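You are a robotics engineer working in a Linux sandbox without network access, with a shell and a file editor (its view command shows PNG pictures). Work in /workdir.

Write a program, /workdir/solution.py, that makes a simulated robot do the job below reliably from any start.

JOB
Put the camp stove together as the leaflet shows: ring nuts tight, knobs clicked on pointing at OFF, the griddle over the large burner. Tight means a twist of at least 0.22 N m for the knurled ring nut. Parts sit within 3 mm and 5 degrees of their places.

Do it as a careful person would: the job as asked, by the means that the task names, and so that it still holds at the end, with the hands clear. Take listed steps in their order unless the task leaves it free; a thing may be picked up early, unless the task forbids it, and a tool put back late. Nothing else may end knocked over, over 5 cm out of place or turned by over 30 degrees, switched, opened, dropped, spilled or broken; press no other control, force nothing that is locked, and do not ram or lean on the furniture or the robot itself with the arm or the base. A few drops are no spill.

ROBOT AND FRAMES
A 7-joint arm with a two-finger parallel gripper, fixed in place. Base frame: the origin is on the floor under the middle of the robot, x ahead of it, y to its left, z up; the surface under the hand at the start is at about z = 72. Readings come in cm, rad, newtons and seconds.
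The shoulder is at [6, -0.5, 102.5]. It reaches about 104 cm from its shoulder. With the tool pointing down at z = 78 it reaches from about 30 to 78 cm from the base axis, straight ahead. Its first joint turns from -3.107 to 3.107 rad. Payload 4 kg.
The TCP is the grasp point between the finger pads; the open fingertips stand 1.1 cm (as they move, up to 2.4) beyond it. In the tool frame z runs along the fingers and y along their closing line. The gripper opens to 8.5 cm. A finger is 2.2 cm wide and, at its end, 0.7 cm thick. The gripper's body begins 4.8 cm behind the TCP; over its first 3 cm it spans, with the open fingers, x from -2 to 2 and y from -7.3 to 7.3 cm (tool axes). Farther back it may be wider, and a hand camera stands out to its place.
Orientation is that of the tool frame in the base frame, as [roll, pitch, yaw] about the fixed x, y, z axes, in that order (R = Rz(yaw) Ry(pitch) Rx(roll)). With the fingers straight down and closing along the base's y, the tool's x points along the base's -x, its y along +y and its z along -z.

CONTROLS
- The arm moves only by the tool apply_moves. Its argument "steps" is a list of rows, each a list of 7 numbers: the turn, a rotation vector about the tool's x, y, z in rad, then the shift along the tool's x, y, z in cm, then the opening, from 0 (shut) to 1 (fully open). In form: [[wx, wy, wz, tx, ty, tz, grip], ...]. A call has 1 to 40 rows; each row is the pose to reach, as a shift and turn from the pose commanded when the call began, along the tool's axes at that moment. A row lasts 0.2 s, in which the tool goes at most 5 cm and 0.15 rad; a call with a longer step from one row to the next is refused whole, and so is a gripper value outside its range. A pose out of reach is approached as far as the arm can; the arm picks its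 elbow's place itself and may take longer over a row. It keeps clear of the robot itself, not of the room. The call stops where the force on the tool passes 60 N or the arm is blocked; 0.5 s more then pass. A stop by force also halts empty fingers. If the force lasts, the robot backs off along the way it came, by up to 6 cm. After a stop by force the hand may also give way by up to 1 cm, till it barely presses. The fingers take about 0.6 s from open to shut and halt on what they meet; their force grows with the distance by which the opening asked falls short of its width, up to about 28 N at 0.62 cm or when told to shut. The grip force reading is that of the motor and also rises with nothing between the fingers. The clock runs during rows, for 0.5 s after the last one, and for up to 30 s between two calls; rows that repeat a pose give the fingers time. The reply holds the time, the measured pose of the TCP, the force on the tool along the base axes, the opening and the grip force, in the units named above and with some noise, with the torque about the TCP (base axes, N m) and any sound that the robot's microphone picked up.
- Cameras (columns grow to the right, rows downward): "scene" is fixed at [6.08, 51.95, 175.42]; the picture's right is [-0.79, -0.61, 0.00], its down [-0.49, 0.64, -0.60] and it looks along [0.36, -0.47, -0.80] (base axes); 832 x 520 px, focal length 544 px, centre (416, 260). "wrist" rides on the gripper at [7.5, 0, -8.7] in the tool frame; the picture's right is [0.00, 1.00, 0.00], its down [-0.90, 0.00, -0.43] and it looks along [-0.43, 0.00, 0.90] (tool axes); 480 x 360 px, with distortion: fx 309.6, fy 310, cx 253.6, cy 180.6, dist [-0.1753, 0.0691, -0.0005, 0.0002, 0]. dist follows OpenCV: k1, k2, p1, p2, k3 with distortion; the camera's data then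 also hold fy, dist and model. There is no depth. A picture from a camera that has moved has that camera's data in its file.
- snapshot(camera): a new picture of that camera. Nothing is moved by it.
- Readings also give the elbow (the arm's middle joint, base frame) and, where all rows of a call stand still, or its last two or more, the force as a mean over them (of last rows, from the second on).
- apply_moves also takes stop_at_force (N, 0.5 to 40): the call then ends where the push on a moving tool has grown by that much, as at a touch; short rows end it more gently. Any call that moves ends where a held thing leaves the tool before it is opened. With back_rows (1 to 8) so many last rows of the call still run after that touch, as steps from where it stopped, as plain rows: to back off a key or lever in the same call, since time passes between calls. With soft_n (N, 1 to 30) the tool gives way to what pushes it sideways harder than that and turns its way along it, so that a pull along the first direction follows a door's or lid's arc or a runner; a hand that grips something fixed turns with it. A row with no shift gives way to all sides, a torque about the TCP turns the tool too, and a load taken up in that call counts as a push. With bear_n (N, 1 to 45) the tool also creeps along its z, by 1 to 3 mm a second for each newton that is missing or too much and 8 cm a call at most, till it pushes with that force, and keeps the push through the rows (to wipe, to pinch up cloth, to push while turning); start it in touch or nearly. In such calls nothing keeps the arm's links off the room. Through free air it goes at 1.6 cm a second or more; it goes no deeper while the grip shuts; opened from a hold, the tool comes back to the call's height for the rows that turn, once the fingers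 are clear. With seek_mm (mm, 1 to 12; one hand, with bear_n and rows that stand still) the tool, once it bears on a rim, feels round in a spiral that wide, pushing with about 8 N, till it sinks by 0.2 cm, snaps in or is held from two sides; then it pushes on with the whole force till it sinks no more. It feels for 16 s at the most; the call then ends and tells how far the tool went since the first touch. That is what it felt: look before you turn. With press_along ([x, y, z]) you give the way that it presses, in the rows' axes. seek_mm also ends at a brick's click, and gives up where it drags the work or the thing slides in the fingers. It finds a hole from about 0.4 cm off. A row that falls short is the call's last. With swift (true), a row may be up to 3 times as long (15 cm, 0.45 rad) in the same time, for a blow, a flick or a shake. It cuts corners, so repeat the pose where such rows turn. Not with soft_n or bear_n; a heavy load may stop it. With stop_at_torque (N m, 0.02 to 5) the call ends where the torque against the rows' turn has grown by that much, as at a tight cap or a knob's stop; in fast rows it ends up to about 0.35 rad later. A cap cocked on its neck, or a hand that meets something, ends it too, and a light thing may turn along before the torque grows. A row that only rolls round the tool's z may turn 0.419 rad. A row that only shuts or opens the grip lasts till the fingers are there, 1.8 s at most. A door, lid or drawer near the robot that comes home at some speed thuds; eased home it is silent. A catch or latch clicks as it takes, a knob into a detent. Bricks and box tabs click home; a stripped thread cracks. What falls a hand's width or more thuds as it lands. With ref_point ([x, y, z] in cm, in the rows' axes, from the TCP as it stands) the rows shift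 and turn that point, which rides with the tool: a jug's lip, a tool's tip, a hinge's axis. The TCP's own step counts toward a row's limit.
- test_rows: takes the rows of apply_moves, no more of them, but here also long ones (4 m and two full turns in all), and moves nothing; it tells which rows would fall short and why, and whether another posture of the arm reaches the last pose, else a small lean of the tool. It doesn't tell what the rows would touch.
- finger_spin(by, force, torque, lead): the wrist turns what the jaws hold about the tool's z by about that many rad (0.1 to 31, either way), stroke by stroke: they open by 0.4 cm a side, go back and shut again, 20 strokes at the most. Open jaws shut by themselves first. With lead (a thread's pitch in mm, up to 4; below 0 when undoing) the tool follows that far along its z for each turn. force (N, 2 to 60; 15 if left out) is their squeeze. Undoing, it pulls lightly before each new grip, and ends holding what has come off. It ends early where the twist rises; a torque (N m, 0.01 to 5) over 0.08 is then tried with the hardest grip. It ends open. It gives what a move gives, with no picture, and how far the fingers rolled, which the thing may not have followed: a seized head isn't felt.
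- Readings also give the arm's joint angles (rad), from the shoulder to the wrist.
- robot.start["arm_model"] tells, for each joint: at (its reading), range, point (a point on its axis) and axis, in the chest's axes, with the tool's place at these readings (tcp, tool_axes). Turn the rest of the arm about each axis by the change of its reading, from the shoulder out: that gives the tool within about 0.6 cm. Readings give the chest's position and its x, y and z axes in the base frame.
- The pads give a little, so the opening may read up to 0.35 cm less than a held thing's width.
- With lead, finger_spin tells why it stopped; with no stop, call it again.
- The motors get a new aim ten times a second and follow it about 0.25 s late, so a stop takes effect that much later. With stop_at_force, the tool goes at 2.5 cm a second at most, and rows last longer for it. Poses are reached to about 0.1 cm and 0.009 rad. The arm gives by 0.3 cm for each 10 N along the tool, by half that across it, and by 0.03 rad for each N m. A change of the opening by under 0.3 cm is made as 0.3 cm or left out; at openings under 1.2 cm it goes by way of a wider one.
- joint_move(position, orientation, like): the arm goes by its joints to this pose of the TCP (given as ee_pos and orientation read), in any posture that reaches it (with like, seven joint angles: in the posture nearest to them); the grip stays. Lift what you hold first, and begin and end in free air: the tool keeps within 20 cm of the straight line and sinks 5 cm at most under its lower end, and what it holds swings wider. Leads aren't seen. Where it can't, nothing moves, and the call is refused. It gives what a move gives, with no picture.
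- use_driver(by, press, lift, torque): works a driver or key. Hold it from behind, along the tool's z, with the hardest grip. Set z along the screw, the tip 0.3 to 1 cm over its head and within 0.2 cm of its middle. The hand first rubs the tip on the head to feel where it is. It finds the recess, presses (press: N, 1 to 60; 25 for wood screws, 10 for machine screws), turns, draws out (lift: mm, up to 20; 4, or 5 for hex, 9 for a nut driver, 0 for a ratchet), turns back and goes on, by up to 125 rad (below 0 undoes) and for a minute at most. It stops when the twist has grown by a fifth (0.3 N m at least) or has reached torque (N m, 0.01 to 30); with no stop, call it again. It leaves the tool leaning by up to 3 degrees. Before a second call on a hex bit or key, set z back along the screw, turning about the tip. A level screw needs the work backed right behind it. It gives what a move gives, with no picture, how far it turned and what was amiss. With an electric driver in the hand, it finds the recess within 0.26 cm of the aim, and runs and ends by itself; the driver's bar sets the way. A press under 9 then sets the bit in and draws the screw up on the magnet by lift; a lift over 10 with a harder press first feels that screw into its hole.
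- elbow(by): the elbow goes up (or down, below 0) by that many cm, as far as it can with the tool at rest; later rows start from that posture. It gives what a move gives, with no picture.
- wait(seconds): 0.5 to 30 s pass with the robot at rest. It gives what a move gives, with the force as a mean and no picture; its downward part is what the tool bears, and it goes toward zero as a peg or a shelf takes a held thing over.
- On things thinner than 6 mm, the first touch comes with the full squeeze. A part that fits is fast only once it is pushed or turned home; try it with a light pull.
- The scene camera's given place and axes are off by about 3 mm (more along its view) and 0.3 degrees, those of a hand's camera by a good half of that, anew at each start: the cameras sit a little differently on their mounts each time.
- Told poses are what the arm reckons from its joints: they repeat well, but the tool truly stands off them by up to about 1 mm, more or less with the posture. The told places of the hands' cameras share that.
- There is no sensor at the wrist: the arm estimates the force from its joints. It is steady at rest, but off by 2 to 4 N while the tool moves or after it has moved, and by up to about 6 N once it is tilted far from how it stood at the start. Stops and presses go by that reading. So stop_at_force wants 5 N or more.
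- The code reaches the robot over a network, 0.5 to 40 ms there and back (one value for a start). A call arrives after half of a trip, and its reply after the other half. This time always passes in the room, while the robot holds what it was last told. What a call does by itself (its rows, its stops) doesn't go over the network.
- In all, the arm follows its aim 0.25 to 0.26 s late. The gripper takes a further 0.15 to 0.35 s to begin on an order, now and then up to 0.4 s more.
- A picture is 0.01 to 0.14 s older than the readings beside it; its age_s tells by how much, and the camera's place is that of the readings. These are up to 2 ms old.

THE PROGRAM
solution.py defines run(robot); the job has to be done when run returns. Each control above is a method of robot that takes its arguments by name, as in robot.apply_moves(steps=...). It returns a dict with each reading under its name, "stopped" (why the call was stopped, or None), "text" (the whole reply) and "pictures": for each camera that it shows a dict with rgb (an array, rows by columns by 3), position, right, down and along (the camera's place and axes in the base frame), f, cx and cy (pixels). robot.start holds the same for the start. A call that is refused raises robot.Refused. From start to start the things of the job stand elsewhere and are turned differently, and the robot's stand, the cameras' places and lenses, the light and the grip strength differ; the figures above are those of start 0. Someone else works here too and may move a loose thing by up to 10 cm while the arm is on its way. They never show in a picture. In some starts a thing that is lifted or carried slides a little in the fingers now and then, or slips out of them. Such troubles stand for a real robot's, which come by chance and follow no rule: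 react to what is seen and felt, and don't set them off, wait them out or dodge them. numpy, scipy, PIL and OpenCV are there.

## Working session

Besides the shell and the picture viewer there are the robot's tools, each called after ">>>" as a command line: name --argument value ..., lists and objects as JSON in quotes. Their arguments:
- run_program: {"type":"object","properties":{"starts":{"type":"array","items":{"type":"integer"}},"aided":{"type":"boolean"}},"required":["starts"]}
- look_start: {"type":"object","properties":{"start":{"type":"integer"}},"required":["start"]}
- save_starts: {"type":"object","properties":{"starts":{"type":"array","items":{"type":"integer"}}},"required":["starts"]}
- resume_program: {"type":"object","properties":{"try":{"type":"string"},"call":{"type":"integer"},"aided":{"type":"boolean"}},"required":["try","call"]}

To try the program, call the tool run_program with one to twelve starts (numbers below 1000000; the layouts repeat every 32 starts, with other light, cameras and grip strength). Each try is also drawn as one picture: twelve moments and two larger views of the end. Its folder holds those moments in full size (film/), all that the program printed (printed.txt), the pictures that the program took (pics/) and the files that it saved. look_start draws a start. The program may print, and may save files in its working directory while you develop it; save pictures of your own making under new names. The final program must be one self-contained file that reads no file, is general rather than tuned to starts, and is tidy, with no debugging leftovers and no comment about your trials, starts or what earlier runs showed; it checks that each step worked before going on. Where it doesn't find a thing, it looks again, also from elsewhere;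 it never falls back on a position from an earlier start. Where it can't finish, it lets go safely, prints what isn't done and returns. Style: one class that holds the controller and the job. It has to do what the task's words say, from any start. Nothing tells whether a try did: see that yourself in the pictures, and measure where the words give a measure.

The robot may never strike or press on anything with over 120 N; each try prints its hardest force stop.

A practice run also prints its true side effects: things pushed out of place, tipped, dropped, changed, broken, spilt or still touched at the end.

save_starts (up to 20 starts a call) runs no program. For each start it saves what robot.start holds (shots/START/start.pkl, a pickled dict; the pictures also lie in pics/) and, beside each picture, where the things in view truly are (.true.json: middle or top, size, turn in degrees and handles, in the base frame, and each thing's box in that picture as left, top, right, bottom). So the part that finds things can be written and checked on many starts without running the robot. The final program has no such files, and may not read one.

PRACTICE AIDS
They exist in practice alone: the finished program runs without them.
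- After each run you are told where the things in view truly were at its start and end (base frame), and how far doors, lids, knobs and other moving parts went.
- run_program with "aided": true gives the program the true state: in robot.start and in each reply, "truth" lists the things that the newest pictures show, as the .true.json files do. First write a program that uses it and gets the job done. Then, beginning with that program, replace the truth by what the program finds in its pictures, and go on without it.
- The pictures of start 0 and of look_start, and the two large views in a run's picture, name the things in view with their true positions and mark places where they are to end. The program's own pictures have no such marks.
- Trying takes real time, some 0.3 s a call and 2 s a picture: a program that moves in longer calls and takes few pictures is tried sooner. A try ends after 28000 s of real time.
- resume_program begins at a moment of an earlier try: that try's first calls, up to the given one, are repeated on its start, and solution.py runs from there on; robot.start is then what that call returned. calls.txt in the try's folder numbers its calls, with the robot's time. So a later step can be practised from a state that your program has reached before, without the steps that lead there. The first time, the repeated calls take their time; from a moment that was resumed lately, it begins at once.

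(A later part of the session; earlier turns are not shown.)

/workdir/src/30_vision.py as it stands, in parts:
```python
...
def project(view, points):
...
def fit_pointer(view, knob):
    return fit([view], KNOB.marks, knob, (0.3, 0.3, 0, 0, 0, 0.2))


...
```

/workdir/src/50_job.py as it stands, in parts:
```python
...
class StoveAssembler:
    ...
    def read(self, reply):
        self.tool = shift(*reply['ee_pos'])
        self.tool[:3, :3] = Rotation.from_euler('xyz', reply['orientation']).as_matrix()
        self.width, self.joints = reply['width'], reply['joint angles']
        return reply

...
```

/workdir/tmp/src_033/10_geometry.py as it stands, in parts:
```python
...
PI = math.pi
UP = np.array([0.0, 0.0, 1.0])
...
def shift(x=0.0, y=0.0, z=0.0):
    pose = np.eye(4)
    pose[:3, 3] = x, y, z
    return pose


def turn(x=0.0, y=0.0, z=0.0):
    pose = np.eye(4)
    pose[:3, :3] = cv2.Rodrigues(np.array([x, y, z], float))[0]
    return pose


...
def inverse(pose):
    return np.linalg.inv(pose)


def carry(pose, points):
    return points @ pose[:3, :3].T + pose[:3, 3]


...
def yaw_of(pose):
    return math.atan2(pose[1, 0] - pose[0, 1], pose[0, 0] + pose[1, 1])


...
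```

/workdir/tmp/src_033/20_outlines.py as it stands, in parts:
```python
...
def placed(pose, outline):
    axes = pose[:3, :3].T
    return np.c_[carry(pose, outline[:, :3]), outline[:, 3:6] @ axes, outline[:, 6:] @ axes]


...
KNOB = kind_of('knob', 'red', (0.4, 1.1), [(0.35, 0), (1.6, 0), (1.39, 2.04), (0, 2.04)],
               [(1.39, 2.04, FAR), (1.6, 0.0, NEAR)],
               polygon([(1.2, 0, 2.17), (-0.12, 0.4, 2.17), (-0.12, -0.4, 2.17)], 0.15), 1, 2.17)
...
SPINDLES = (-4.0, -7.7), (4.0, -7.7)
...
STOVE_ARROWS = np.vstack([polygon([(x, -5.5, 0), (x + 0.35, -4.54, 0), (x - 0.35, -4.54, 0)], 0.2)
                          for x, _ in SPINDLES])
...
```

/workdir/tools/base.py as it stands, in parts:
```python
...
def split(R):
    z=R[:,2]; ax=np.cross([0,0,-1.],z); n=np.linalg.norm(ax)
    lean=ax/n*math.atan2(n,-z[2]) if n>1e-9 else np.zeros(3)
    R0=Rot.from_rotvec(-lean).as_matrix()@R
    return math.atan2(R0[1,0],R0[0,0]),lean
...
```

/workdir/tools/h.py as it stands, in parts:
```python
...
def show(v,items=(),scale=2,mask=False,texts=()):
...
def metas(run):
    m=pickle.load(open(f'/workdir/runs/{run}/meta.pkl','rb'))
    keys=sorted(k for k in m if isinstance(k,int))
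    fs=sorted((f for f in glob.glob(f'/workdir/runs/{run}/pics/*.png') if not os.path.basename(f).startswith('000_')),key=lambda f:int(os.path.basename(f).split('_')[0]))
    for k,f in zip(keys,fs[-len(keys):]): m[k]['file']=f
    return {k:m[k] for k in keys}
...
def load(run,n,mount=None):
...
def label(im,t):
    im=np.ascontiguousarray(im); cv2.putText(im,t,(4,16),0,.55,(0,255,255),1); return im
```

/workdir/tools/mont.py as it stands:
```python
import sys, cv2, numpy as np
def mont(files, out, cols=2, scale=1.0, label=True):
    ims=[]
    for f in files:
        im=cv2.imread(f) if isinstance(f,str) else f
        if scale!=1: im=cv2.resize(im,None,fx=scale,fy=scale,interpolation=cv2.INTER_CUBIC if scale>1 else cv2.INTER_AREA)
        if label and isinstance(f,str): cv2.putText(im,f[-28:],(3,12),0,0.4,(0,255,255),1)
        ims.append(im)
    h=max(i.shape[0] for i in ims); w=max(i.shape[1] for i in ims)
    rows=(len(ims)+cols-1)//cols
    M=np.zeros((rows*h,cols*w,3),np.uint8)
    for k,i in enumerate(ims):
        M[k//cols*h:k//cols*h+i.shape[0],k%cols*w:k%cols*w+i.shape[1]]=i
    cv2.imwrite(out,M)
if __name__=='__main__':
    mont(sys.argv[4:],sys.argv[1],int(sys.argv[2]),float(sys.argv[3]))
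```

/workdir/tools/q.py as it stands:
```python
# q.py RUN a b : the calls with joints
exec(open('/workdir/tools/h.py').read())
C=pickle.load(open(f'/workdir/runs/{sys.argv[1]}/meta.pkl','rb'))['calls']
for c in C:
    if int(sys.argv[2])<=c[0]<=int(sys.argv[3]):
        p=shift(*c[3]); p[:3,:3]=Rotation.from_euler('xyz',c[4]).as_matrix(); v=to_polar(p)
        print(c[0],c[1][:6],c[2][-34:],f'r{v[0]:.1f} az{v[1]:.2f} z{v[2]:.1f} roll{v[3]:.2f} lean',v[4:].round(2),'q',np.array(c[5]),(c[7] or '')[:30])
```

>>> run_program --starts '[157,158,159,160,161,162,163,164,165,166,167,168]'

```text
start 157: the program ran to its end; ended at 1071 s after 428 calls; force stops 0; side effects: none; picture: runs/037_start157/film.png
truly, at the start (base frame, cm): camp stove body middle [29.0, 36.9, 75.9], turned 134.0 degrees; drip bowl middle [57.2, 29.5, 72.7], turned 44.0 degrees; large burner cup middle [45.1, 14.5, 73.2], turned -32.0 degrees; large flame ring middle [48.6, 4.5, 72.7], turned -110.0 degrees; large burner top middle [2.7, 73.4, 72.6], turned -132.0 degrees; pan support middle [22.5, 67.3, 75.3], turned -79.0 degrees; drip bowl middle [66.6, 22.0, 72.7], turned -56.0 degrees; small burner cup middle [59.0, 40.2, 73.2], turned 132.0 degrees; small flame ring middle [56.0, 18.8, 72.7], turned 155.0 degrees; small burner top middle [62.7, 2.8, 72.6], turned 75.0 degrees; pan support middle [11.5, 80.8, 75.3], turned -30.0 degrees; short wind shield middle [37.0, 54.6, 78.0], turned -46.0 degrees; short wind shield middle [47.4, 44.0, 78.0], turned -46.0 degrees; long wind shield middle [45.2, 52.2, 78.0], turned -46.0 degrees; pitta griddle middle [10.3, 53.1, 73.8], turned -138.0 degrees; knurled ring nut middle [41.7, 21.2, 72.5], turned -150.0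 degrees
truly, at the end (base frame, cm): camp stove body middle [29.0, 36.9, 75.9], turned 134.0 degrees; drip bowl middle [33.2, 31.0, 77.7], turned 74.0 degrees; pan support middle [33.3, 30.9, 80.3], turned -136.0 degrees; drip bowl middle [23.3, 41.4, 77.7], turned -11.0 degrees; small burner cup middle [23.3, 41.4, 79.8], turned 176.0 degrees; small flame ring middle [23.3, 41.5, 81.2], turned -147.0 degrees; small burner top middle [23.3, 41.5, 82.0], turned 145.0 degrees; pan support middle [23.3, 41.5, 80.3], turned -46.0 degrees; short wind shield middle [37.7, 25.8, 82.0], turned 44.0 degrees; short wind shield middle [18.3, 46.0, 82.0], turned 44.0 degrees; long wind shield middle [23.1, 31.2, 82.0], turned -46.0 degrees; pitta griddle middle [33.5, 31.0, 84.7], turned 134.0 degrees; control knob middle [37.7, 39.7, 78.4], turned 134.0 degrees; knurled ring nut middle [23.3, 41.4, 77.8], turned 22.0 degrees; control knob middle [32.2, 45.5, 78.4], turned 133.0 degrees; slotted shield stand middle [43.8, 50.9, 73.4], turned -46.0 degrees
82 s2 MISHAP in pick/confirm : the ring nut is not where it was
fitted 18, 1 notes

start 158: the program ran to its end; ended at 1118 s after 425 calls; force stops 0; side effects: none; picture: runs/037_start158/film.png
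truly, at the start (base frame, cm): camp stove body middle [38.6, 34.9, 75.9], turned -40.0 degrees; drip bowl middle [67.3, 56.4, 72.7], turned 123.0 degrees; large burner cup middle [77.0, -5.5, 73.2], turned -61.0 degrees; large flame ring middle [56.5, 4.8, 72.7], turned 112.0 degrees; large burner top middle [8.3, 60.9, 72.6], turned -66.0 degrees; pan support middle [36.3, 68.2, 75.3], turned -10.0 degrees; drip bowl middle [68.1, 15.8, 72.7], turned 107.0 degrees; small burner cup middle [78.4, 26.0, 73.2], turned 120.0 degrees; small flame ring middle [76.2, 8.0, 72.7], turned 153.0 degrees; small burner top middle [85.9, 9.1, 72.6], turned 131.0 degrees; pan support middle [14.7, 76.2, 75.3], turned 100.0 degrees; short wind shield middle [47.7, 50.9, 78.0], turned -48.0 degrees; short wind shield middle [57.7, 39.9, 78.0], turned -48.0 degrees; long wind shield middle [55.8, 48.2, 78.0], turned -48.0 degrees; pitta griddle middle [20.3, 50.2, 73.8], turned -43.0 degrees; knurled ring nut middle [51.4, 11.3, 72.5], turned 34.0 degrees
truly, at the end (base frame, cm): camp stove body middle [38.6, 34.9, 75.9], turned -40.0 degrees; drip bowl middle [44.8, 31.0, 77.7], turned 99.0 degrees; pan support middle [44.8, 31.1, 80.3], turned -40.0 degrees; drip bowl middle [33.6, 40.3, 77.7], turned 141.0 degrees; small burner cup middle [44.8, 31.0, 79.8], turned 146.0 degrees; small burner top middle [44.8, 31.0, 82.0], turned 167.0 degrees; pan support middle [33.7, 40.2, 80.3], turned 51.0 degrees; short wind shield middle [28.5, 45.0, 82.0], turned 50.0 degrees; short wind shield middle [50.2, 26.9, 82.0], turned 50.0 degrees; long wind shield middle [43.7, 41.0, 82.0], turned -40.0 degrees; pitta griddle middle [33.6, 40.2, 84.7], turned -40.0 degrees; control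 knob middle [30.3, 31.1, 78.4], turned -40.0 degrees; knurled ring nut middle [44.8, 31.0, 77.8], turned -36.0 degrees; control knob middle [36.4, 26.0, 78.4], turned -40.0 degrees; slotted shield stand middle [54.2, 46.7, 73.4], turned -48.0 degrees
fitted 18, 0 notes

start 159: the program ran to its end; ended at 1072 s after 431 calls; force stops 0; side effects: none; picture: runs/037_start159/film.png
truly, at the start (base frame, cm): camp stove body middle [44.6, 0.0, 75.9], turned -90.0 degrees; drip bowl middle [63.9, -23.7, 72.7], turned 28.0 degrees; large burner cup middle [29.8, -18.2, 73.2], turned 92.0 degrees; large flame ring middle [30.7, -34.8, 72.7], turned -110.0 degrees; large burner top middle [36.6, 49.6, 72.6], turned -66.0 degrees; pan support middle [74.9, 30.1, 75.3], turned 16.0 degrees; drip bowl middle [55.5, -42.0, 72.7], turned 3.0 degrees; small burner cup middle [33.8, -46.8, 73.2], turned -91.0 degrees; small flame ring middle [47.1, -30.9, 72.7], turned -40.0 degrees; small burner top middle [40.3, -31.5, 72.6], turned 6.0 degrees; pan support middle [55.5, 39.2, 75.3], turned 107.0 degrees; short wind shield middle [63.5, 10.1, 78.0], turned -94.0 degrees; short wind shield middle [62.4, -4.6, 78.0], turned -94.0 degrees; long wind shield middle [67.1, 2.5, 78.0], turned -94.0 degrees; pitta griddle middle [38.5, 30.7, 73.8], turned 94.0 degrees; knurled ring nut middle [28.7, -24.6, 72.5], turned -7.0 degrees
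truly, at the end (base frame, cm): camp stove body middle [44.6, 0.0, 75.9], turned -90.0 degrees; drip bowl middle [45.5, 7.2, 77.7], turned 58.0 degrees; pan support middle [45.5, 7.3, 80.3], turned 0.0 degrees; drip bowl middle [45.7, -7.2, 77.7], turned 32.0 degrees; small burner cup middle [45.7, -7.2, 79.8], turned -31.0 degrees; small flame ring middle [45.7, -7.2, 81.2], turned -9.0 degrees; small burner top middle [45.8, -7.2, 82.0], turned 36.0 degrees; pan support middle [45.7, -7.2, 80.3], turned 0.0 degrees; short wind shield middle [46.0, 14.3, 82.0], turned 0.0 degrees; short wind shield middle [46.0, -13.7, 82.0], turned 0.0 degrees; long wind shield middle [52.8, 0.1, 82.0], turned -90.0 degrees; pitta griddle middle [45.7, 7.3, 84.7], turned 90.0 degrees; knurled ring nut middle [45.6, -7.2, 77.8], turned 36.0 degrees; control knob middle [36.4, 4.0, 78.4], turned -90.0 degrees; control knob middle [36.4, -4.0, 78.4], turned -90.0 degrees; slotted shield stand middle [65.1, 2.6, 73.4], turned -94.0 degrees
fitted 18, 0 notes

start 160: the program ran to its end; ended at 1193 s after 492 calls; force stops 0; side effects: none; picture: runs/037_start160/film.png
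truly, at the start (base frame, cm): camp stove body middle [50.0, -1.2, 75.9], turned -90.0 degrees; drip bowl middle [66.2, -27.7, 72.7], turned 151.0 degrees; large burner cup middle [45.0, -54.6, 73.2], turned -125.0 degrees; large flame ring middle [48.4, -25.7, 72.7], turned -71.0 degrees; large burner top middle [31.0, 14.3, 72.6], turned 157.0 degrees; pan support middle [68.7, 29.5, 75.3], turned -106.0 degrees; drip bowl middle [66.5, -41.9, 72.7], turned 92.0 degrees; small burner cup middle [35.1, -14.6, 73.2], turned 138.0 degrees; small flame ring middle [51.5, -34.4, 72.7], turned 13.0 degrees; small burner top middle [43.6, -34.5, 72.6], turned -7.0 degrees; pan support middle [53.7, 42.8, 75.3], turned 164.0 degrees; short wind shield middle [65.9, 2.1, 78.0], turned -91.0 degrees; short wind shield middle [65.7, -12.7, 78.0], turned -91.0 degrees; long wind shield middle [70.0, -5.4, 78.0], turned -91.0 degrees; pitta griddle middle [49.4, 23.4, 73.8], turned -130.0 degrees; knurled ring nut middle [37.5, -23.1, 72.5], turned -63.0 degrees
truly, at the end (base frame, cm): camp stove body middle [50.0, -1.2, 75.9], turned -90.0 degrees; drip bowl middle [51.0, -8.3, 77.7], turned 91.0 degrees; pan support middle [51.0, -8.3, 80.3], turned 180.0 degrees; drip bowl middle [50.9, 5.9, 77.7], turned 136.0 degrees; small burner cup middle [51.0, -8.5, 79.8], turned 153.0 degrees; small flame ring middle [51.0, -8.5, 81.2], turned 38.0 degrees; small burner top middle [51.0, -8.5, 82.0], turned 158.0 degrees; pan support middle [50.9, 5.9, 80.3], turned 90.0 degrees; short wind shield middle [51.2, 12.8, 82.0], turned 0.0 degrees; short wind shield middle [51.4, -15.2, 82.0], turned 0.0 degrees; long wind shield middle [58.1, -1.1, 82.0], turned -90.0 degrees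; pitta griddle middle [50.9, 6.0, 84.7], turned -90.0 degrees; knurled ring nut middle [51.0, -8.4, 77.8], turned -33.0 degrees; control knob middle [41.7, 2.7, 78.4], turned -90.0 degrees; knurled ring nut middle [50.9, 6.0, 77.8], turned 87.0 degrees; control knob middle [41.8, -5.3, 78.4], turned -90.0 degrees
234 s9 MISHAP in put_on : a move was stopped: stopped in row 7: the held thing left the tool; the commanded pose is n
309 s10 MISHAP in pick/confirm : the pan support is not where it was
fitted 18, 2 notes

start 161: the program ran to its end; ended at 1058 s after 422 calls; force stops 0; side effects: none; picture: runs/037_start161/film.png
truly, at the start (base frame, cm): camp stove body middle [36.8, 31.3, 75.9], turned -44.0 degrees; drip bowl middle [53.6, 57.2, 72.7], turned -67.0 degrees; large burner cup middle [49.1, 1.5, 73.2], turned 30.0 degrees; large flame ring middle [59.0, -4.1, 72.7], turned -106.0 degrees; large burner top middle [1.2, 67.2, 72.6], turned 31.0 degrees; pan support middle [35.1, 60.5, 75.3], turned -122.0 degrees; drip bowl middle [71.8, 19.4, 72.7], turned 123.0 degrees; small burner cup middle [68.3, 30.1, 73.2], turned 168.0 degrees; small flame ring middle [67.5, 9.0, 72.7], turned -30.0 degrees; small burner top middle [61.4, 23.6, 72.6], turned -107.0 degrees; pan support middle [24.1, 73.5, 75.3], turned 8.0 degrees; short wind shield middle [44.2, 45.0, 78.0], turned -46.0 degrees; short wind shield middle [54.4, 34.2, 78.0], turned -46.0 degrees; long wind shield middle [52.4, 42.5, 78.0], turned -46.0 degrees; pitta griddle middle [15.0, 42.7, 73.8], turned -42.0 degrees; knurled ring nut middle [53.8, 7.9, 72.5], turned -129.0 degrees
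truly, at the end (base frame, cm): camp stove body middle [36.8, 31.3, 75.9], turned -44.0 degrees; drip bowl middle [42.7, 27.1, 77.7], turned -96.0 degrees; large burner cup middle [32.3, 37.1, 79.8], turned 123.0 degrees; pan support middle [42.7, 27.1, 80.3], turned -134.0 degrees; drip bowl middle [32.4, 36.9, 77.7], turned 153.0 degrees; small burner top middle [42.6, 27.1, 82.0], turned -93.0 degrees; pan support middle [32.3, 37.0, 80.3], turned -43.0 degrees; short wind shield middle [27.7, 42.0, 82.0], turned 46.0 degrees; short wind shield middle [48.0, 22.6, 82.0], turned 46.0 degrees; long wind shield middle [42.5, 37.2, 82.0], turned -44.0 degrees; pitta griddle middle [32.3, 36.9, 84.7], turned -44.0 degrees; knurled ring nut middle [32.3, 37.0, 77.8], turned -95.0 degrees; control knob middle [28.3, 28.1, 78.4], turned -44.0 degrees; control knob middle [34.0, 22.6, 78.4], turned -44.0 degrees; slotted shield stand middle [51.1, 41.3, 73.4], turned -47.0 degrees
fitted 18, 0 notes

start 162: the program ran to its end; ended at 1123 s after 457 calls; force stops 0; side effects: none; picture: runs/037_start162/film.png
truly, at the start (base frame, cm): camp stove body middle [34.4, 36.0, 75.9], turned -44.0 degrees; drip bowl middle [65.5, 28.8, 72.7], turned -35.0 degrees; large burner cup middle [40.2, 8.4, 73.2], turned -83.0 degrees; large flame ring middle [53.1, 0.0, 72.7], turned -100.0 degrees; large burner top middle [-0.8, 63.4, 72.6], turned 141.0 degrees; pan support middle [27.4, 65.5, 75.3], turned -51.0 degrees; drip bowl middle [72.7, 12.8, 72.7], turned 126.0 degrees; small burner cup middle [59.5, 21.5, 73.2], turned 132.0 degrees; small flame ring middle [57.3, 9.0, 72.7], turned -17.0 degrees; small burner top middle [46.2, 19.1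, 72.6], turned -70.0 degrees; pan support middle [10.7, 76.4, 75.3], turned -118.0 degrees; short wind shield middle [43.6, 49.3, 78.0], turned -46.0 degrees; short wind shield middle [53.9, 38.7, 78.0], turned -46.0 degrees; long wind shield middle [51.7, 47.0, 78.0], turned -46.0 degrees; pitta griddle middle [12.7, 53.3, 73.8], turned -33.0 degrees; knurled ring nut middle [49.3, 13.5, 72.5], turned 46.0 degrees
truly, at the end (base frame, cm): camp stove body middle [34.4, 36.0, 75.9], turned -44.0 degrees; drip bowl middle [40.3, 31.7, 77.7], turned 26.0 degrees; large burner cup middle [29.9, 41.8, 79.8], turned -10.0 degrees; pan support middle [30.0, 41.8, 80.3], turned -45.0 degrees; drip bowl middle [30.0, 41.8, 77.7], turned 171.0 degrees; small burner cup middle [40.3, 31.7, 79.8], turned 165.0 degrees; small flame ring middle [40.3, 31.8, 81.2], turned 17.0 degrees; small burner top middle [40.3, 31.8, 82.0], turned -24.0 degrees; pan support middle [40.3, 31.7, 80.3], turned -134.0 degrees; short wind shield middle [25.2, 47.0, 82.0], turned 46.0 degrees; short wind shield middle [45.4, 27.3, 82.0], turned 46.0 degrees; long wind shield middle [40.2, 41.8, 82.0], turned -44.0 degrees; pitta griddle middle [29.9, 41.8, 84.7], turned -44.0 degrees; knurled ring nut middle [29.9, 41.7, 77.8], turned 47.0 degrees; control knob middle [25.8, 32.9, 78.4], turned -44.0 degrees; knurled ring nut middle [40.2, 31.7, 77.8], turned -37.0 degrees
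215 s8 MISHAP in put_on : a move was stopped: stopped in row 9: the held thing left the tool; the commanded pose is n
fitted 18, 1 notes

start 163: the program ran to its end; ended at 1114 s after 465 calls; force stops 0; side effects: none; picture: runs/037_start163/film.png
truly, at the start (base frame, cm): camp stove body middle [44.6, 5.0, 75.9], turned -90.0 degrees; drip bowl middle [60.0, -18.3, 72.7], turned -74.0 degrees; large burner cup middle [33.8, -38.1, 73.2], turned 125.0 degrees; large flame ring middle [41.4, -26.4, 72.7], turned -92.0 degrees; large burner top middle [32.8, 30.7, 72.6], turned 122.0 degrees; pan support middle [65.7, 27.1, 75.3], turned 131.0 degrees; drip bowl middle [60.6, -33.9, 72.7], turned 9.0 degrees; small burner cup middle [51.1, -38.0, 73.2], turned 167.0 degrees; small flame ring middle [50.6, -30.7, 72.7], turned 149.0 degrees; small burner top middle [31.1, -25.7, 72.6], turned -10.0 degrees; pan support middle [48.8, 50.4, 75.3], turned 7.0 degrees; short wind shield middle [63.1, 10.4, 78.0], turned -91.0 degrees; short wind shield middle [62.9, -4.4, 78.0], turned -91.0 degrees; long wind shield middle [67.2, 2.9, 78.0], turned -91.0 degrees; pitta griddle middle [44.6, 28.4, 73.8], turned -88.0 degrees; knurled ring nut middle [41.4, -15.3, 72.5], turned 28.0 degrees
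truly, at the end (base frame, cm): camp stove body middle [44.6, 5.1, 75.9], turned -90.0 degrees; drip bowl middle [45.6, 12.2, 77.7], turned -60.0 degrees; pan support middle [45.5, 12.3, 80.3], turned 90.0 degrees; drip bowl middle [45.6, -2.1, 77.7], turned 37.0 degrees; small burner cup middle [45.6, -2.2, 79.8], turned -157.0 degrees; small flame ring middle [45.6, -2.2, 81.2], turned -175.0 degrees; small burner top middle [45.7, -2.2, 82.0], turned 31.0 degrees; pan support middle [45.6, -2.1, 80.3], turned -90.0 degrees; short wind shield middle [46.0, 19.3, 82.0], turned 0.0 degrees; short wind shield middle [46.0, -8.9, 82.0], turned 0.0 degrees; long wind shield middle [52.8, 5.0, 82.0], turned -90.0 degrees; pitta griddle middle [45.6, 12.3, 84.7], turned -90.0 degrees; control knob middle [36.4, 9.0, 78.4], turned -90.0 degrees; knurled ring nut middle [45.6, 12.3, 77.8], turned -76.0 degrees; control knob middle [36.4, 1.0, 78.4], turned -89.0 degrees; slotted shield stand middle [65.3, 2.9, 73.4], turned -92.0 degrees
264 s10 MISHAP in put_on : a move was stopped: stopped in row 13: the held thing left the tool; the commanded pose is 
fitted 18, 1 notes

start 164: the program ran to its end; ended at 1117 s after 452 calls; force stops 0; side effects: none; picture: runs/037_start164/film.png
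truly, at the start (base frame, cm): camp stove body middle [42.1, 42.1, 75.9], turned -45.0 degrees; drip bowl middle [75.9, 1.3, 72.7], turned 97.0 degrees; large burner cup middle [36.3, 27.4, 73.2], turned 140.0 degrees; large flame ring middle [55.6, 9.7, 72.7], turned -115.0 degrees; large burner top middle [12.2, 71.9, 72.6], turned 90.0 degrees; pan support middle [56.9, 67.3, 75.3], turned -128.0 degrees; drip bowl middle [81.8, 20.8, 72.7], turned 5.0 degrees; small burner cup middle [67.7, 43.0, 73.2], turned -79.0 degrees; small flame ring middle [57.6, 20.7, 72.7], turned -70.0 degrees; small burner top middle [66.7, 34.6, 72.6], turned 146.0 degrees; pan support middle [48.3, 81.1, 75.3], turned 85.0 degrees; short wind shield middle [46.1, 59.1, 78.0], turned -45.0 degrees; short wind shield middle [56.6, 48.7, 78.0], turned -45.0 degrees; long wind shield middle [54.3, 56.9, 78.0], turned -45.0 degrees; pitta griddle middle [26.7, 65.9, 73.8], turned 62.0 degrees; knurled ring nut middle [49.5, 19.6, 72.5], turned 78.0 degrees
truly, at the end (base frame, cm): camp stove body middle [42.1, 42.1, 75.9], turned -45.0 degrees; drip bowl middle [48.0, 37.8, 77.7], turned 127.0 degrees; pan support middle [37.8, 48.0, 80.3], turned 135.0 degrees; drip bowl middle [37.8, 48.0, 77.7], turned 36.0 degrees; small burner top middle [48.0, 37.7, 82.0], turned 156.0 degrees; pan support middle [48.0, 37.7, 80.3], turned 135.0 degrees; short wind shield middle [33.2, 53.2, 82.0], turned 45.0 degrees; short wind shield middle [53.1, 33.3, 82.0], turned 45.0 degrees; long wind shield middle [47.9, 47.9, 82.0], turned -45.0 degrees; pitta griddle middle [37.8, 48.0, 84.7], turned 135.0 degrees; knurled ring nut middle [37.8, 47.9, 77.8], turned 104.0 degrees; control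 knob middle [33.5, 39.2, 78.4], turned -45.0 degrees; control knob middle [39.2, 33.5, 78.4], turned -45.0 degrees; slotted shield stand middle [52.6, 55.1, 73.4], turned -44.0 degrees
251 s10 MISHAP in put_on : a move was stopped: stopped in row 8: the held thing left the tool; the commanded pose is n
fitted 18, 1 notes

start 165: the program ran to its end; ended at 1066 s after 440 calls; force stops 0; side effects: none; picture: runs/037_start165/film.png
truly, at the start (base frame, cm): camp stove body middle [31.5, 45.7, 75.9], turned -45.0 degrees; drip bowl middle [68.6, 12.0, 72.7], turned -18.0 degrees; large burner cup middle [44.5, 17.5, 73.2], turned -36.0 degrees; large flame ring middle [51.2, 22.5, 72.7], turned 145.0 degrees; large burner top middle [7.6, 50.5, 72.6], turned 140.0 degrees; pan support middle [35.4, 75.7, 75.3], turned -72.0 degrees; drip bowl middle [66.5, 35.3, 72.7], turned -66.0 degrees; small burner cup middle [31.3, 24.8, 73.2], turned 27.0 degrees; small flame ring middle [45.0, 29.5, 72.7], turned 165.0 degrees; small burner top middle [52.1, 12.7, 72.6], turned 13.0 degrees; pan support middle [20.0, 85.0, 75.3], turned 26.0 degrees; short wind shield middle [42.5, 55.2, 78.0], turned -40.0 degrees; short wind shield middle [53.9, 45.7, 78.0], turned -40.0 degrees; long wind shield middle [50.9, 53.7, 78.0], turned -40.0 degrees; pitta griddle middle [11.9, 62.5, 73.8], turned -46.0 degrees; knurled ring nut middle [38.7, 21.6, 72.5], turned 86.0 degrees
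truly, at the end (base frame, cm): camp stove body middle [31.6, 45.7, 75.9], turned -45.0 degrees; drip bowl middle [27.2, 51.5, 77.7], turned -5.0 degrees; large burner cup middle [27.2, 51.6, 79.8], turned 39.0 degrees; pan support middle [27.1, 51.5, 80.3], turned -45.0 degrees; drip bowl middle [37.3, 41.4, 77.7], turned -111.0 degrees; small burner cup middle [37.4, 41.4, 79.8], turned 41.0 degrees; small burner top middle [37.5, 41.5, 82.0], turned 59.0 degrees; pan support middle [37.3, 41.4, 80.3], turned -45.0 degrees; short wind shield middle [22.5, 56.8, 82.0], turned 45.0 degrees; short wind shield middle [42.5, 36.8, 82.0], turned 45.0 degrees; long wind shield middle [37.3, 51.6, 82.0], turned -45.0 degrees; pitta griddle middle [27.1, 51.4, 84.7], turned -45.0 degrees; control knob middle [22.9, 42.7, 78.4], turned -45.0 degrees; knurled ring nut middle [27.2, 51.5, 77.8], turned 15.0 degrees; control knob middle [28.6, 37.1, 78.4], turned -45.0 degrees; slotted shield stand middle [49.6, 52.1, 73.4], turned -39.0 degrees
405 s17 MISHAP in put_on : a move was stopped: stopped in row 5: the held thing left the tool; the commanded pose is n
fitted 18, 1 notes

start 166: the program ran to its end; ended at 1047 s after 417 calls; force stops 0; side effects: none; picture: runs/037_start166/film.png
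truly, at the start (base frame, cm): camp stove body middle [48.2, 1.8, 75.9], turned -91.0 degrees; drip bowl middle [65.5, -24.4, 72.7], turned -115.0 degrees; large burner cup middle [53.1, -27.3, 73.2], turned -173.0 degrees; large flame ring middle [41.0, -32.6, 72.7], turned 118.0 degrees; large burner top middle [37.9, 40.5, 72.6], turned -137.0 degrees; pan support middle [71.3, 22.9, 75.3], turned -141.0 degrees; drip bowl middle [63.1, -44.9, 72.7], turned 9.0 degrees; small burner cup middle [36.4, -18.6, 73.2], turned -29.0 degrees; small flame ring middle [53.2, -37.5, 72.7], turned -110.0 degrees; small burner top middle [45.9, -20.7, 72.6], turned 118.0 degrees; pan support middle [60.7, 45.5, 75.3], turned 22.0 degrees; short wind shield middle [66.7, 5.3, 78.0], turned -98.0 degrees; short wind shield middle [64.7, -9.4, 78.0], turned -98.0 degrees; long wind shield middle [69.9, -2.6, 78.0], turned -98.0 degrees; pitta griddle middle [51.7, 28.0, 73.8], turned -95.0 degrees; knurled ring nut middle [38.4, -25.0, 72.5], turned 161.0 degrees
truly, at the end (base frame, cm): camp stove body middle [48.2, 1.8, 75.9], turned -91.0 degrees; drip bowl middle [49.0, -5.4, 77.7], turned -175.0 degrees; large burner cup middle [49.3, 9.0, 79.8], turned -100.0 degrees; pan support middle [49.3, 8.9, 80.3], turned -91.0 degrees; drip bowl middle [49.3, 9.0, 77.7], turned 54.0 degrees; small burner top middle [49.0, -5.5, 82.0], turned 147.0 degrees; pan support middle [49.0, -5.3, 80.3], turned -1.0 degrees; short wind shield middle [49.8, 15.5, 82.0], turned -1.0 degrees; short wind shield middle [49.4, -12.3, 82.0], turned -1.0 degrees; long wind shield middle [56.4, 1.6, 82.0], turned -91.0 degrees; pitta griddle middle [49.3, 8.9, 84.7], turned -91.0 degrees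; control knob middle [40.1, 5.9, 78.4], turned -91.0 degrees; knurled ring nut middle [49.3, 8.9, 77.8], turned -82.0 degrees; control knob middle [39.9, -2.1, 78.4], turned -91.0 degrees; slotted shield stand middle [68.2, -2.4, 73.4], turned -97.0 degrees
fitted 18, 0 notes

start 167: the program ran to its end; ended at 1079 s after 430 calls; force stops 0; side effects: none; picture: runs/037_start167/film.png
truly, at the start (base frame, cm): camp stove body middle [24.9, 44.5, 75.9], turned -47.0 degrees; drip bowl middle [57.8, 40.9, 72.7], turned -140.0 degrees; large burner cup middle [11.7, 33.0, 73.2], turned -160.0 degrees; large flame ring middle [43.2, 14.1, 72.7], turned 157.0 degrees; large burner top middle [26.8, 82.0, 72.6], turned -110.0 degrees; pan support middle [14.5, 71.1, 75.3], turned -52.0 degrees; drip bowl middle [67.3, 18.7, 72.7], turned 78.0 degrees; small burner cup middle [46.7, 43.4, 73.2], turned 51.0 degrees; small flame ring middle [52.4, 17.3, 72.7], turned -97.0 degrees; small burner top middle [29.3, 18.6, 72.6], turned -38.0 degrees; pan support middle [-3.7, 79.9, 75.3], turned -111.0 degrees; short wind shield middle [29.6, 62.7, 78.0], turned -30.0 degrees; short wind shield middle [42.4, 55.3, 78.0], turned -30.0 degrees; long wind shield middle [38.1, 62.6, 78.0], turned -30.0 degrees; pitta griddle middle [4.4, 57.5, 73.8], turned -32.0 degrees; knurled ring nut middle [33.6, 23.9, 72.5], turned -80.0 degrees
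truly, at the end (base frame, cm): camp stove body middle [24.9, 44.5, 75.9], turned -47.0 degrees; drip bowl middle [20.6, 50.4, 77.7], turned -155.0 degrees; pan support middle [20.6, 50.4, 80.3], turned -47.0 degrees; drip bowl middle [30.5, 39.9, 77.7], turned 121.0 degrees; small burner cup middle [30.5, 39.9, 79.8], turned 62.0 degrees; small burner top middle [30.5, 39.9, 82.0], turned -25.0 degrees; pan support middle [30.4, 40.0, 80.3], turned 134.0 degrees; short wind shield middle [16.3, 55.6, 82.0], turned 43.0 degrees; short wind shield middle [35.7, 35.1, 82.0], turned 43.0 degrees; long wind shield middle [30.9, 50.1, 82.0], turned -47.0 degrees; pitta griddle middle [20.6, 50.3, 84.7], turned -47.0 degrees; knurled ring nut middle [30.6, 39.9, 77.8], turned -51.0 degrees; control knob middle [16.2, 41.8, 78.4], turned -41.0 degrees; control knob middle [21.7, 36.0, 78.4], turned -47.0 degrees; slotted shield stand middle [37.0, 60.8, 73.4], turned -30.0 degrees
62 s1 MISHAP in pick/confirm : the drip bowl is not where it was
fitted 18, 1 notes

start 168: the program ran to its end; ended at 1054 s after 425 calls; force stops 0; side effects: none; picture: runs/037_start168/film.png
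truly, at the start (base frame, cm): camp stove body middle [35.1, 42.1, 75.9], turned -45.0 degrees; drip bowl middle [60.0, 58.7, 72.7], turned 4.0 degrees; large burner cup middle [62.0, 11.0, 73.2], turned -180.0 degrees; large flame ring middle [45.3, 13.1, 72.7], turned -167.0 degrees; large burner top middle [7.5, 69.4, 72.6], turned 128.0 degrees; pan support middle [49.3, 72.7, 75.3], turned 47.0 degrees; drip bowl middle [67.6, 24.1, 72.7], turned -146.0 degrees; small burner cup middle [31.6, 23.1, 73.2], turned -95.0 degrees; small flame ring middle [55.3, 16.7, 72.7], turned -14.0 degrees; small burner top middle [61.5, 40.0, 72.6], turned 95.0 degrees; pan support middle [31.0, 74.7, 75.3], turned 106.0 degrees; short wind shield middle [41.7, 57.0, 78.0], turned -46.0 degrees; short wind shield middle [51.9, 46.3, 78.0], turned -46.0 degrees; long wind shield middle [49.8, 54.5, 78.0], turned -46.0 degrees; pitta griddle middle [15.3, 57.5, 73.8], turned 110.0 degrees; knurled ring nut middle [49.6, 23.3, 72.5], turned -31.0 degrees
truly, at the end (base frame, cm): camp stove body middle [35.1, 42.1, 75.9], turned -45.0 degrees; drip bowl middle [40.9, 37.8, 77.7], turned -12.0 degrees; pan support middle [40.8, 37.7, 80.3], turned -44.0 degrees; drip bowl middle [30.7, 48.0, 77.7], turned -100.0 degrees; small burner cup middle [40.9, 37.7, 79.8], turned -80.0 degrees; small burner top middle [41.0, 37.8, 82.0], turned 166.0 degrees; pan support middle [30.6, 47.9, 80.3], turned 135.0 degrees; short wind shield middle [26.1, 53.0, 82.0], turned 45.0 degrees; short wind shield middle [46.0, 33.3, 82.0], turned 45.0 degrees; long wind shield middle [40.9, 48.0, 82.0], turned -45.0 degrees; pitta griddle middle [30.6, 47.8, 84.7], turned 135.0 degrees; knurled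 ring nut middle [40.9, 37.8, 77.8], turned 1.0 degrees; control knob middle [26.5, 39.2, 78.4], turned -45.0 degrees; control knob middle [32.1, 33.5, 78.4], turned -44.0 degrees; slotted shield stand middle [48.8, 53.5, 73.4], turned -46.0 degrees
fitted 18, 0 notes
```

```bash
cd /workdir && sed -n '/STEP 12/,/STEP 14/p' runs/037_start167/log.txt | cut -c1-200; grep -h -A30 "STEP 15" runs/033_start20{04,20,35}/log.txt | grep "shield r\|press\|STEP\|seat" | cut -c1-220
```

```text
[ 286  829.9] STEP 12 knob
[ 286  829.9]   plan r42 az10 roll-0.96 lean[-0. -0.] room 5.00 cpu 0.0
[ 288  832.9]   confirm m0.95 s1.00 [0.03 0.   0.  ] [ 0.   0.  -0.2] 
[ 288  832.9]   plan r42 az10 roll-0.97 lean[-0. -0.] room 5.00 cpu 0.1
[ 290  835.0]   confirm m0.98 s1.00 [ 0. -0.  0.] [0.  0.  0.5] 
[ 295  841.1]   picked w 2.92 [0.85, 0.87] vs plan [-0.05 -0.08 -0.  ] [-0.  -0.   0.6] free [-0.03  0.01 -0.08] [-0.2 -0.3  0. ]
[ 297  849.7]   hold  m0.92 | m0.92 | m0.98 [0. 0. 0.] [-0.  -0.   0.3] w 2.92 
[ 297  849.7]   follow r42 az78 roll-0.88 lean[-0. -0.] m0.84 s0.53 [-0.01  0.08 -0.01] [0. 0. 0.] | m0.97 s1.00 [-0.02  0.03  0.  ] [ 0.  0. -0.]
[ 299  851.4]   hold  m0.94 | m0.91 | m0.98 [-0. -0.  0.] [-0. -0.  0.] w 2.92 
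[ 301  854.3]   press 6.0 gap 0.66 xy [ 0.04 -0.08] stopped [1.0, -1.4, 1.4]
[ 302  854.3]   hold SLID m0.96 | m0.96 | m0.98 [0.1  0.08 0.06] [ 0.  -0.4 -0.1] w 2.92 
[ 303  857.7] HEARD snap put_on/snap_on/press_down
[ 303  857.7]   press 28.0 gap -0.27 xy [0.06 0.  ] no stop [0.9, -10.7, 22.7]
[ 306  862.3] STEP 13 knob
[ 306  862.3]   plan r63 az103 roll-0.87 lean[-0. -0.] room 3.50 cpu 0.2
[ 308  864.9]   confirm m0.97 s1.00 [-0.03  0.06  0.  ] [ 0.   0.  -0.8] 
[ 308  864.9]   plan r63 az103 roll-0.89 lean[-0.  0.] room 3.46 cpu 0.2
[ 310  867.3]   confirm m0.98 s1.00 [0.05 0.   0.  ] [ 0.   0.  -0.1] 
[ 315  873.5]   picked w 3.0 [0.87, 0.9] vs plan [-0.03 -0.09 -0.12] [ 0.4 -0.1  0.3] free [ 0.02 -0.01 -0.05] [0.6 0.2 0. ]
[ 317  882.7] OUT OF REACH put_on [22.9, 35.96, 88.5] [0.824, 0.454, -0.422, 1.901, 0.251, 0.84, 1.73]
[ 317  882.7]   elbow [0.531, 0.581, -0.878, 1.892, 0.559, 0.937, 1.431] [0.824, 0.454, -0.422, 1.901, 0.251, 0.84, 1.73] [0.03 0.02 0.01]
[ 318  882.7]   hold SLID m0.92 | m0.91 | m0.98 [-0.03  0.17  0.01] [-0.3 -0.3  0.8] w 3.0 
[ 318  882.7]   follow r40 az65 roll1.98 lean[0. 0.] m0.64 s0.55 [0.03 0.01 0.01] [ 0.   0.  -0.3] | m0.97 s1.00 [-0.01  0.04  0.  ] [ 0.  0. -0.]
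[ 320  884.5]   hold  m0.91 | m0.91 | m0.98 [0. 0. 0.] [0. 0. 0.] w 3.0 
[ 322  888.5]   press 6.0 gap 0.11 xy [ 0.02 -0.  ] stopped [0.2, -1.6, 1.2]
[ 323  888.5]   hold  m0.92 | m0.92 | m0.99 [0. 0. 0.] [ 0. -0. -0.] w 3.0 
[ 324  891.5] HEARD snap put_on/snap_on/press_down
[ 324  891.5]   press 28.0 gap -0.19 xy [0.04 0.02] stopped [-0.5, -2.0, 1.2]
[ 326  894.3] STEP 14 griddle
[ 431 1015.2] STEP 15 short wind shield
[ 442 1038.8]   shield r52 az0 roll-2.20 lean[-0.  0.] m0.61 s1.00 [-0.01  0.06 -0.01] [-0.  -0.  -0.3] [-0.11  0.27 -0.01] [ 0.   0.  -0.3] TRUE d[-0.23 -0.09  0.01] tilt 2 yaw -65.0/-64
[ 456 1062.8]   press 12.0 gap -0.06 xy [-0.01 -0.02] stopped [-2.0, 0.3, 1.1]
[ 462 1072.5]   shield r37 az-33 roll-0.56 lean[-0.  0.] m0.65 s0.75 [ 0.02 -0.28  0.02] [-1.5 -0.   0.1] [ 0.02 -0.15  0.02] [0.  0.  0.1] TRUE d[-0.12  0.13 -0.02] tilt 0 yaw -4.0/-4
[ 462 1072.5]   seat True m0.65 s0.75 [ 0.02 -0.28  0.02] [-1.5 -0.   0.1] TRUE d[-0.11 -0.02 -0.  ] tilt 0 yaw -4.0/-4
[ 462 1072.5] STEP 16 short wind shield
[ 466 1077.7]   shield r60 az-12 roll-1.97 lean[0. 0.] m0.60 s0.81 [ 0.02 -0.01  0.  ] [ 0.1 -0.  -0.3] [0.02 0.09 0.  ] [ 0.   0.  -0.3] TRUE d[-0.26 -0.08 -0.  ] tilt 2 yaw -65.0/-64
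[ 480 1100.0]   press 12.0 gap -0.03 xy [-0.04  0.03] stopped [-1.7, 0.7, 1.9]
[ 365  938.7] STEP 15 short wind shield
[ 375  965.5]   shield r67 az56 roll-2.34 lean[13. -3.] m0.77 s1.00 [ 0.01 -0.    0.  ] [ 0.1 -0.   0. ] [-0.49 -0.01  0.  ] [0. 0. 0.] TRUE d[-0.26 -0.2  -0.  ] tilt 2 yaw -45.0/-45
[ 389  986.8]   press 12.0 gap 0.09 xy [-0.02  0.05] no stop [-2.2, -0.1, 8.7]
[ 396  996.0]   shield r59 az66 roll1.70 lean[-0.  1.] m0.88 s0.77 [0.05 0.24 0.02] [ 1.5 -0.  -0. ] [0.05 0.11 0.02] [ 0.  0. -0.] TRUE d[-0.05 -0.13 -0.02] tilt 0 yaw 45.0/45
[ 396  996.0]   seat True m0.88 s0.77 [0.05 0.24 0.02] [ 1.5 -0.  -0. ] TRUE d[-0.1  -0.01 -0.  ] tilt 0 yaw 45.0/45
[ 396  996.0] STEP 16 short wind shield
[ 401 1008.5]   shield r67 az43 roll-2.36 lean[ 7. -0.] m0.93 s0.75 [0.01 0.05 0.  ] [ 0.1  0.  -0.1] [-0.39  0.04  0.  ] [ 0.   0.  -0.1] TRUE d[-0.33 -0.25 -0.  ] tilt 2 yaw -45.0/-45
[ 415 1030.1]   press 12.0 gap 0.05 xy [-0.04  0.05] no stop [-2.5, -0.3, 7.5]
[ 422 1041.2]   shield r60 az33 roll-0.85 lean[-0.  0.] m0.85 s0.78 [ 0.06 -0.22  0.02] [-1.6  0.  -0.1] [ 0.06 -0.18  0.02] [ 0.   0.  -0.1] TRUE d[-0.28  0.06 -0.02] tilt 0 yaw 45.0/45
[ 422 1041.2]   seat True m0.85 s0.78 [ 0.06 -0.22  0.02] [-1.6  0.  -0.1] TRUE d[-0.11 -0.03 -0.  ] tilt 0 yaw 45.0/45
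[ 353  915.6] STEP 15 short wind shield
[ 363  942.4]   shield r65 az9 roll-2.33 lean[12. -3.] m0.55 s1.00 [-0.07 -0.03 -0.  ] [-0.6  0.   0.2] [ 0.23  0.02 -0.  ] [0.  0.  0.2] TRUE d[-0.03 -0.12  0.  ] tilt 2 yaw -90.0/-90
[ 377  965.1]   press 12.0 gap -0.00 xy [ 0.02 -0.01] no stop [-3.0, -0.8, 7.2]
[ 384  974.6]   shield r59 az27 roll1.62 lean[-0.  0.] m0.69 s0.78 [ 0.   -0.09 -0.  ] [-0.5 -0.  -0.5] [ 0.    0.45 -0.  ] [ 0.   0.  -0.5] TRUE d[ 0.16 -0.23  0.  ] tilt 3 yaw 1.0/0
[ 384  974.6]   seat True m0.69 s0.78 [ 0.   -0.09 -0.  ] [-0.5 -0.  -0.5] TRUE d[ 0.15  0.22 -0.  ] tilt 3 yaw 1.0/1
[ 384  974.6] STEP 16 short wind shield
[ 388  985.6]   shield r65 az-4 roll-2.33 lean[ 6. -1.] m0.82 s0.76 [ 0.06 -0.01  0.  ] [ 0.1 -0.  -0. ] [0.36 0.08 0.  ] [ 0.  0. -0.] TRUE d[-0.13 -0.09 -0.  ] tilt 2 yaw -91.0/-90
[ 402 1007.6]   press 12.0 gap -0.06 xy [0.03 0.04] no stop [-2.6, 1.1, 8.4]
[ 409 1018.5]   shield r57 az-7 roll-0.94 lean[-0.  0.] m0.66 s0.77 [-0.    0.12 -0.01] [-0.2  0.   0. ] [ 0.    0.24 -0.01] [0. 0. 0.] TRUE d[ 0.03 -0.12  0.01] tilt 1 yaw 1.0/1
[ 409 1018.5]   seat True m0.66 s0.77 [-0.    0.12 -0.01] [-0.2  0.   0. ] TRUE d[ 0.03  0.12 -0.  ] tilt 1 yaw 1.0/1
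[ 409 1018.5] STEP 17 long wind shield
[ 413 1033.1]   shield r66 az1 roll-2.43 lean[ 6. -0.] m0.53 s0.68 [-0.07 -0.16  0.01] [-1.1 -0.  -0.4] [0.23 0.33 0.01] [ 0.   0.  -0.4] TRUE d[-0.01 -0.15 -0.01] tilt 4 yaw -90.0/-91
```

```bash
cd /workdir && python3 tools/q.py 037_start167 296 306 | cut -c1-220; cat > tools/t35.py <<'E'
exec(open('/workdir/tools/h.py').read())
run=sys.argv[1]; ims=[]
for n in map(int,sys.argv[2].split(',')):
    n=max(k for k in metas(run) if k<=n); v=load(run,n); j=v.job
    for at in SPINDLES[:int(os.environ.get('N',1))]:
        seat=j.stove@shift(*at,0.3)@turn(z=PI/2); f=fit_pointer(v,seat)
        print(n,at,round(f.match,2),(inverse(seat)@f.pose)[:3,3],round(math.degrees(yaw_of(inverse(seat)@f.pose)),1))
        im=show(v,[placed(seat,KNOB.outline),placed(j.stove,STOVE_ARROWS)],4); u=(project(v,carry(seat,UP))*4).astype(int)
        im=cv2.copyMakeBorder(im,250,250,250,250,0)
        if 0<u[0]<1920 and 0<u[1]<1440: ims.append(label(im[u[1]:u[1]+500,u[0]:u[0]+500],str(n)))
mont(ims,'/workdir/tmp/a.png',3,1)
E
python3 tools/t35.py 037_start167 297,299,302,318,320,323
```

```text
296 apply_ put_on r42.0 az1.36 z88.3 roll-0.88 lean [-0. -0.] q [ 1.25  0.47 -0.16  1.84  0.09  0.84 -0.97] 
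298 apply_ put_on/lower r43.0 az1.34 z82.4 roll-0.85 lean [-0. -0.] q [ 1.24  0.59 -0.14  1.87  0.12  0.69 -0.96] 
300 apply_ put_on/lower r43.0 az1.34 z82.3 roll-0.86 lean [-0. -0.] q [ 1.24  0.59 -0.13  1.87  0.12  0.69 -0.97] 
301 apply_ put_on/lower/press_down r43.0 az1.33 z81.0 roll-0.86 lean [-0. -0.] q [ 1.24  0.61 -0.13  1.88  0.12  0.65 -0.97] stopped in row 7: the force on
303 apply_ put_on/snap_on/press_down r43.0 az1.33 z80.0 roll-0.86 lean [-0. -0.] q [ 1.25  0.64 -0.12  1.89  0.13  0.62 -0.98] 
304 apply_ put_on r43.0 az1.33 z80.0 roll-0.86 lean [-0. -0.] q [ 1.25  0.63 -0.12  1.89  0.13  0.62 -0.98] 
305 apply_ put_on r43.1 az1.34 z85.0 roll-0.86 lean [-0.   -0.01] q [ 1.24  0.54 -0.14  1.85  0.11  0.76 -0.96] 
306 apply_ put_on r43.0 az1.33 z86.0 roll-0.86 lean [0.01 0.  ] q [ 1.23  0.52 -0.14  1.84  0.1   0.79 -0.95] 
297 (-4.0, -7.7) 0.39 [-0.09 -0.01  0.  ] -1.8
299 (-4.0, -7.7) 0.3 [ 0.09 -0.01  0.  ] -7.0
302 (-4.0, -7.7) 0.36 [0.03 0.06 0.  ] 0.3
318 (-4.0, -7.7) 0.98 [0.05 0.   0.  ] 5.3
320 (-4.0, -7.7) 0.98 [ 0.09 -0.04  0.  ] 5.6
323 (-4.0, -7.7) 0.98 [ 0.08 -0.01  0.  ] 5.5
```

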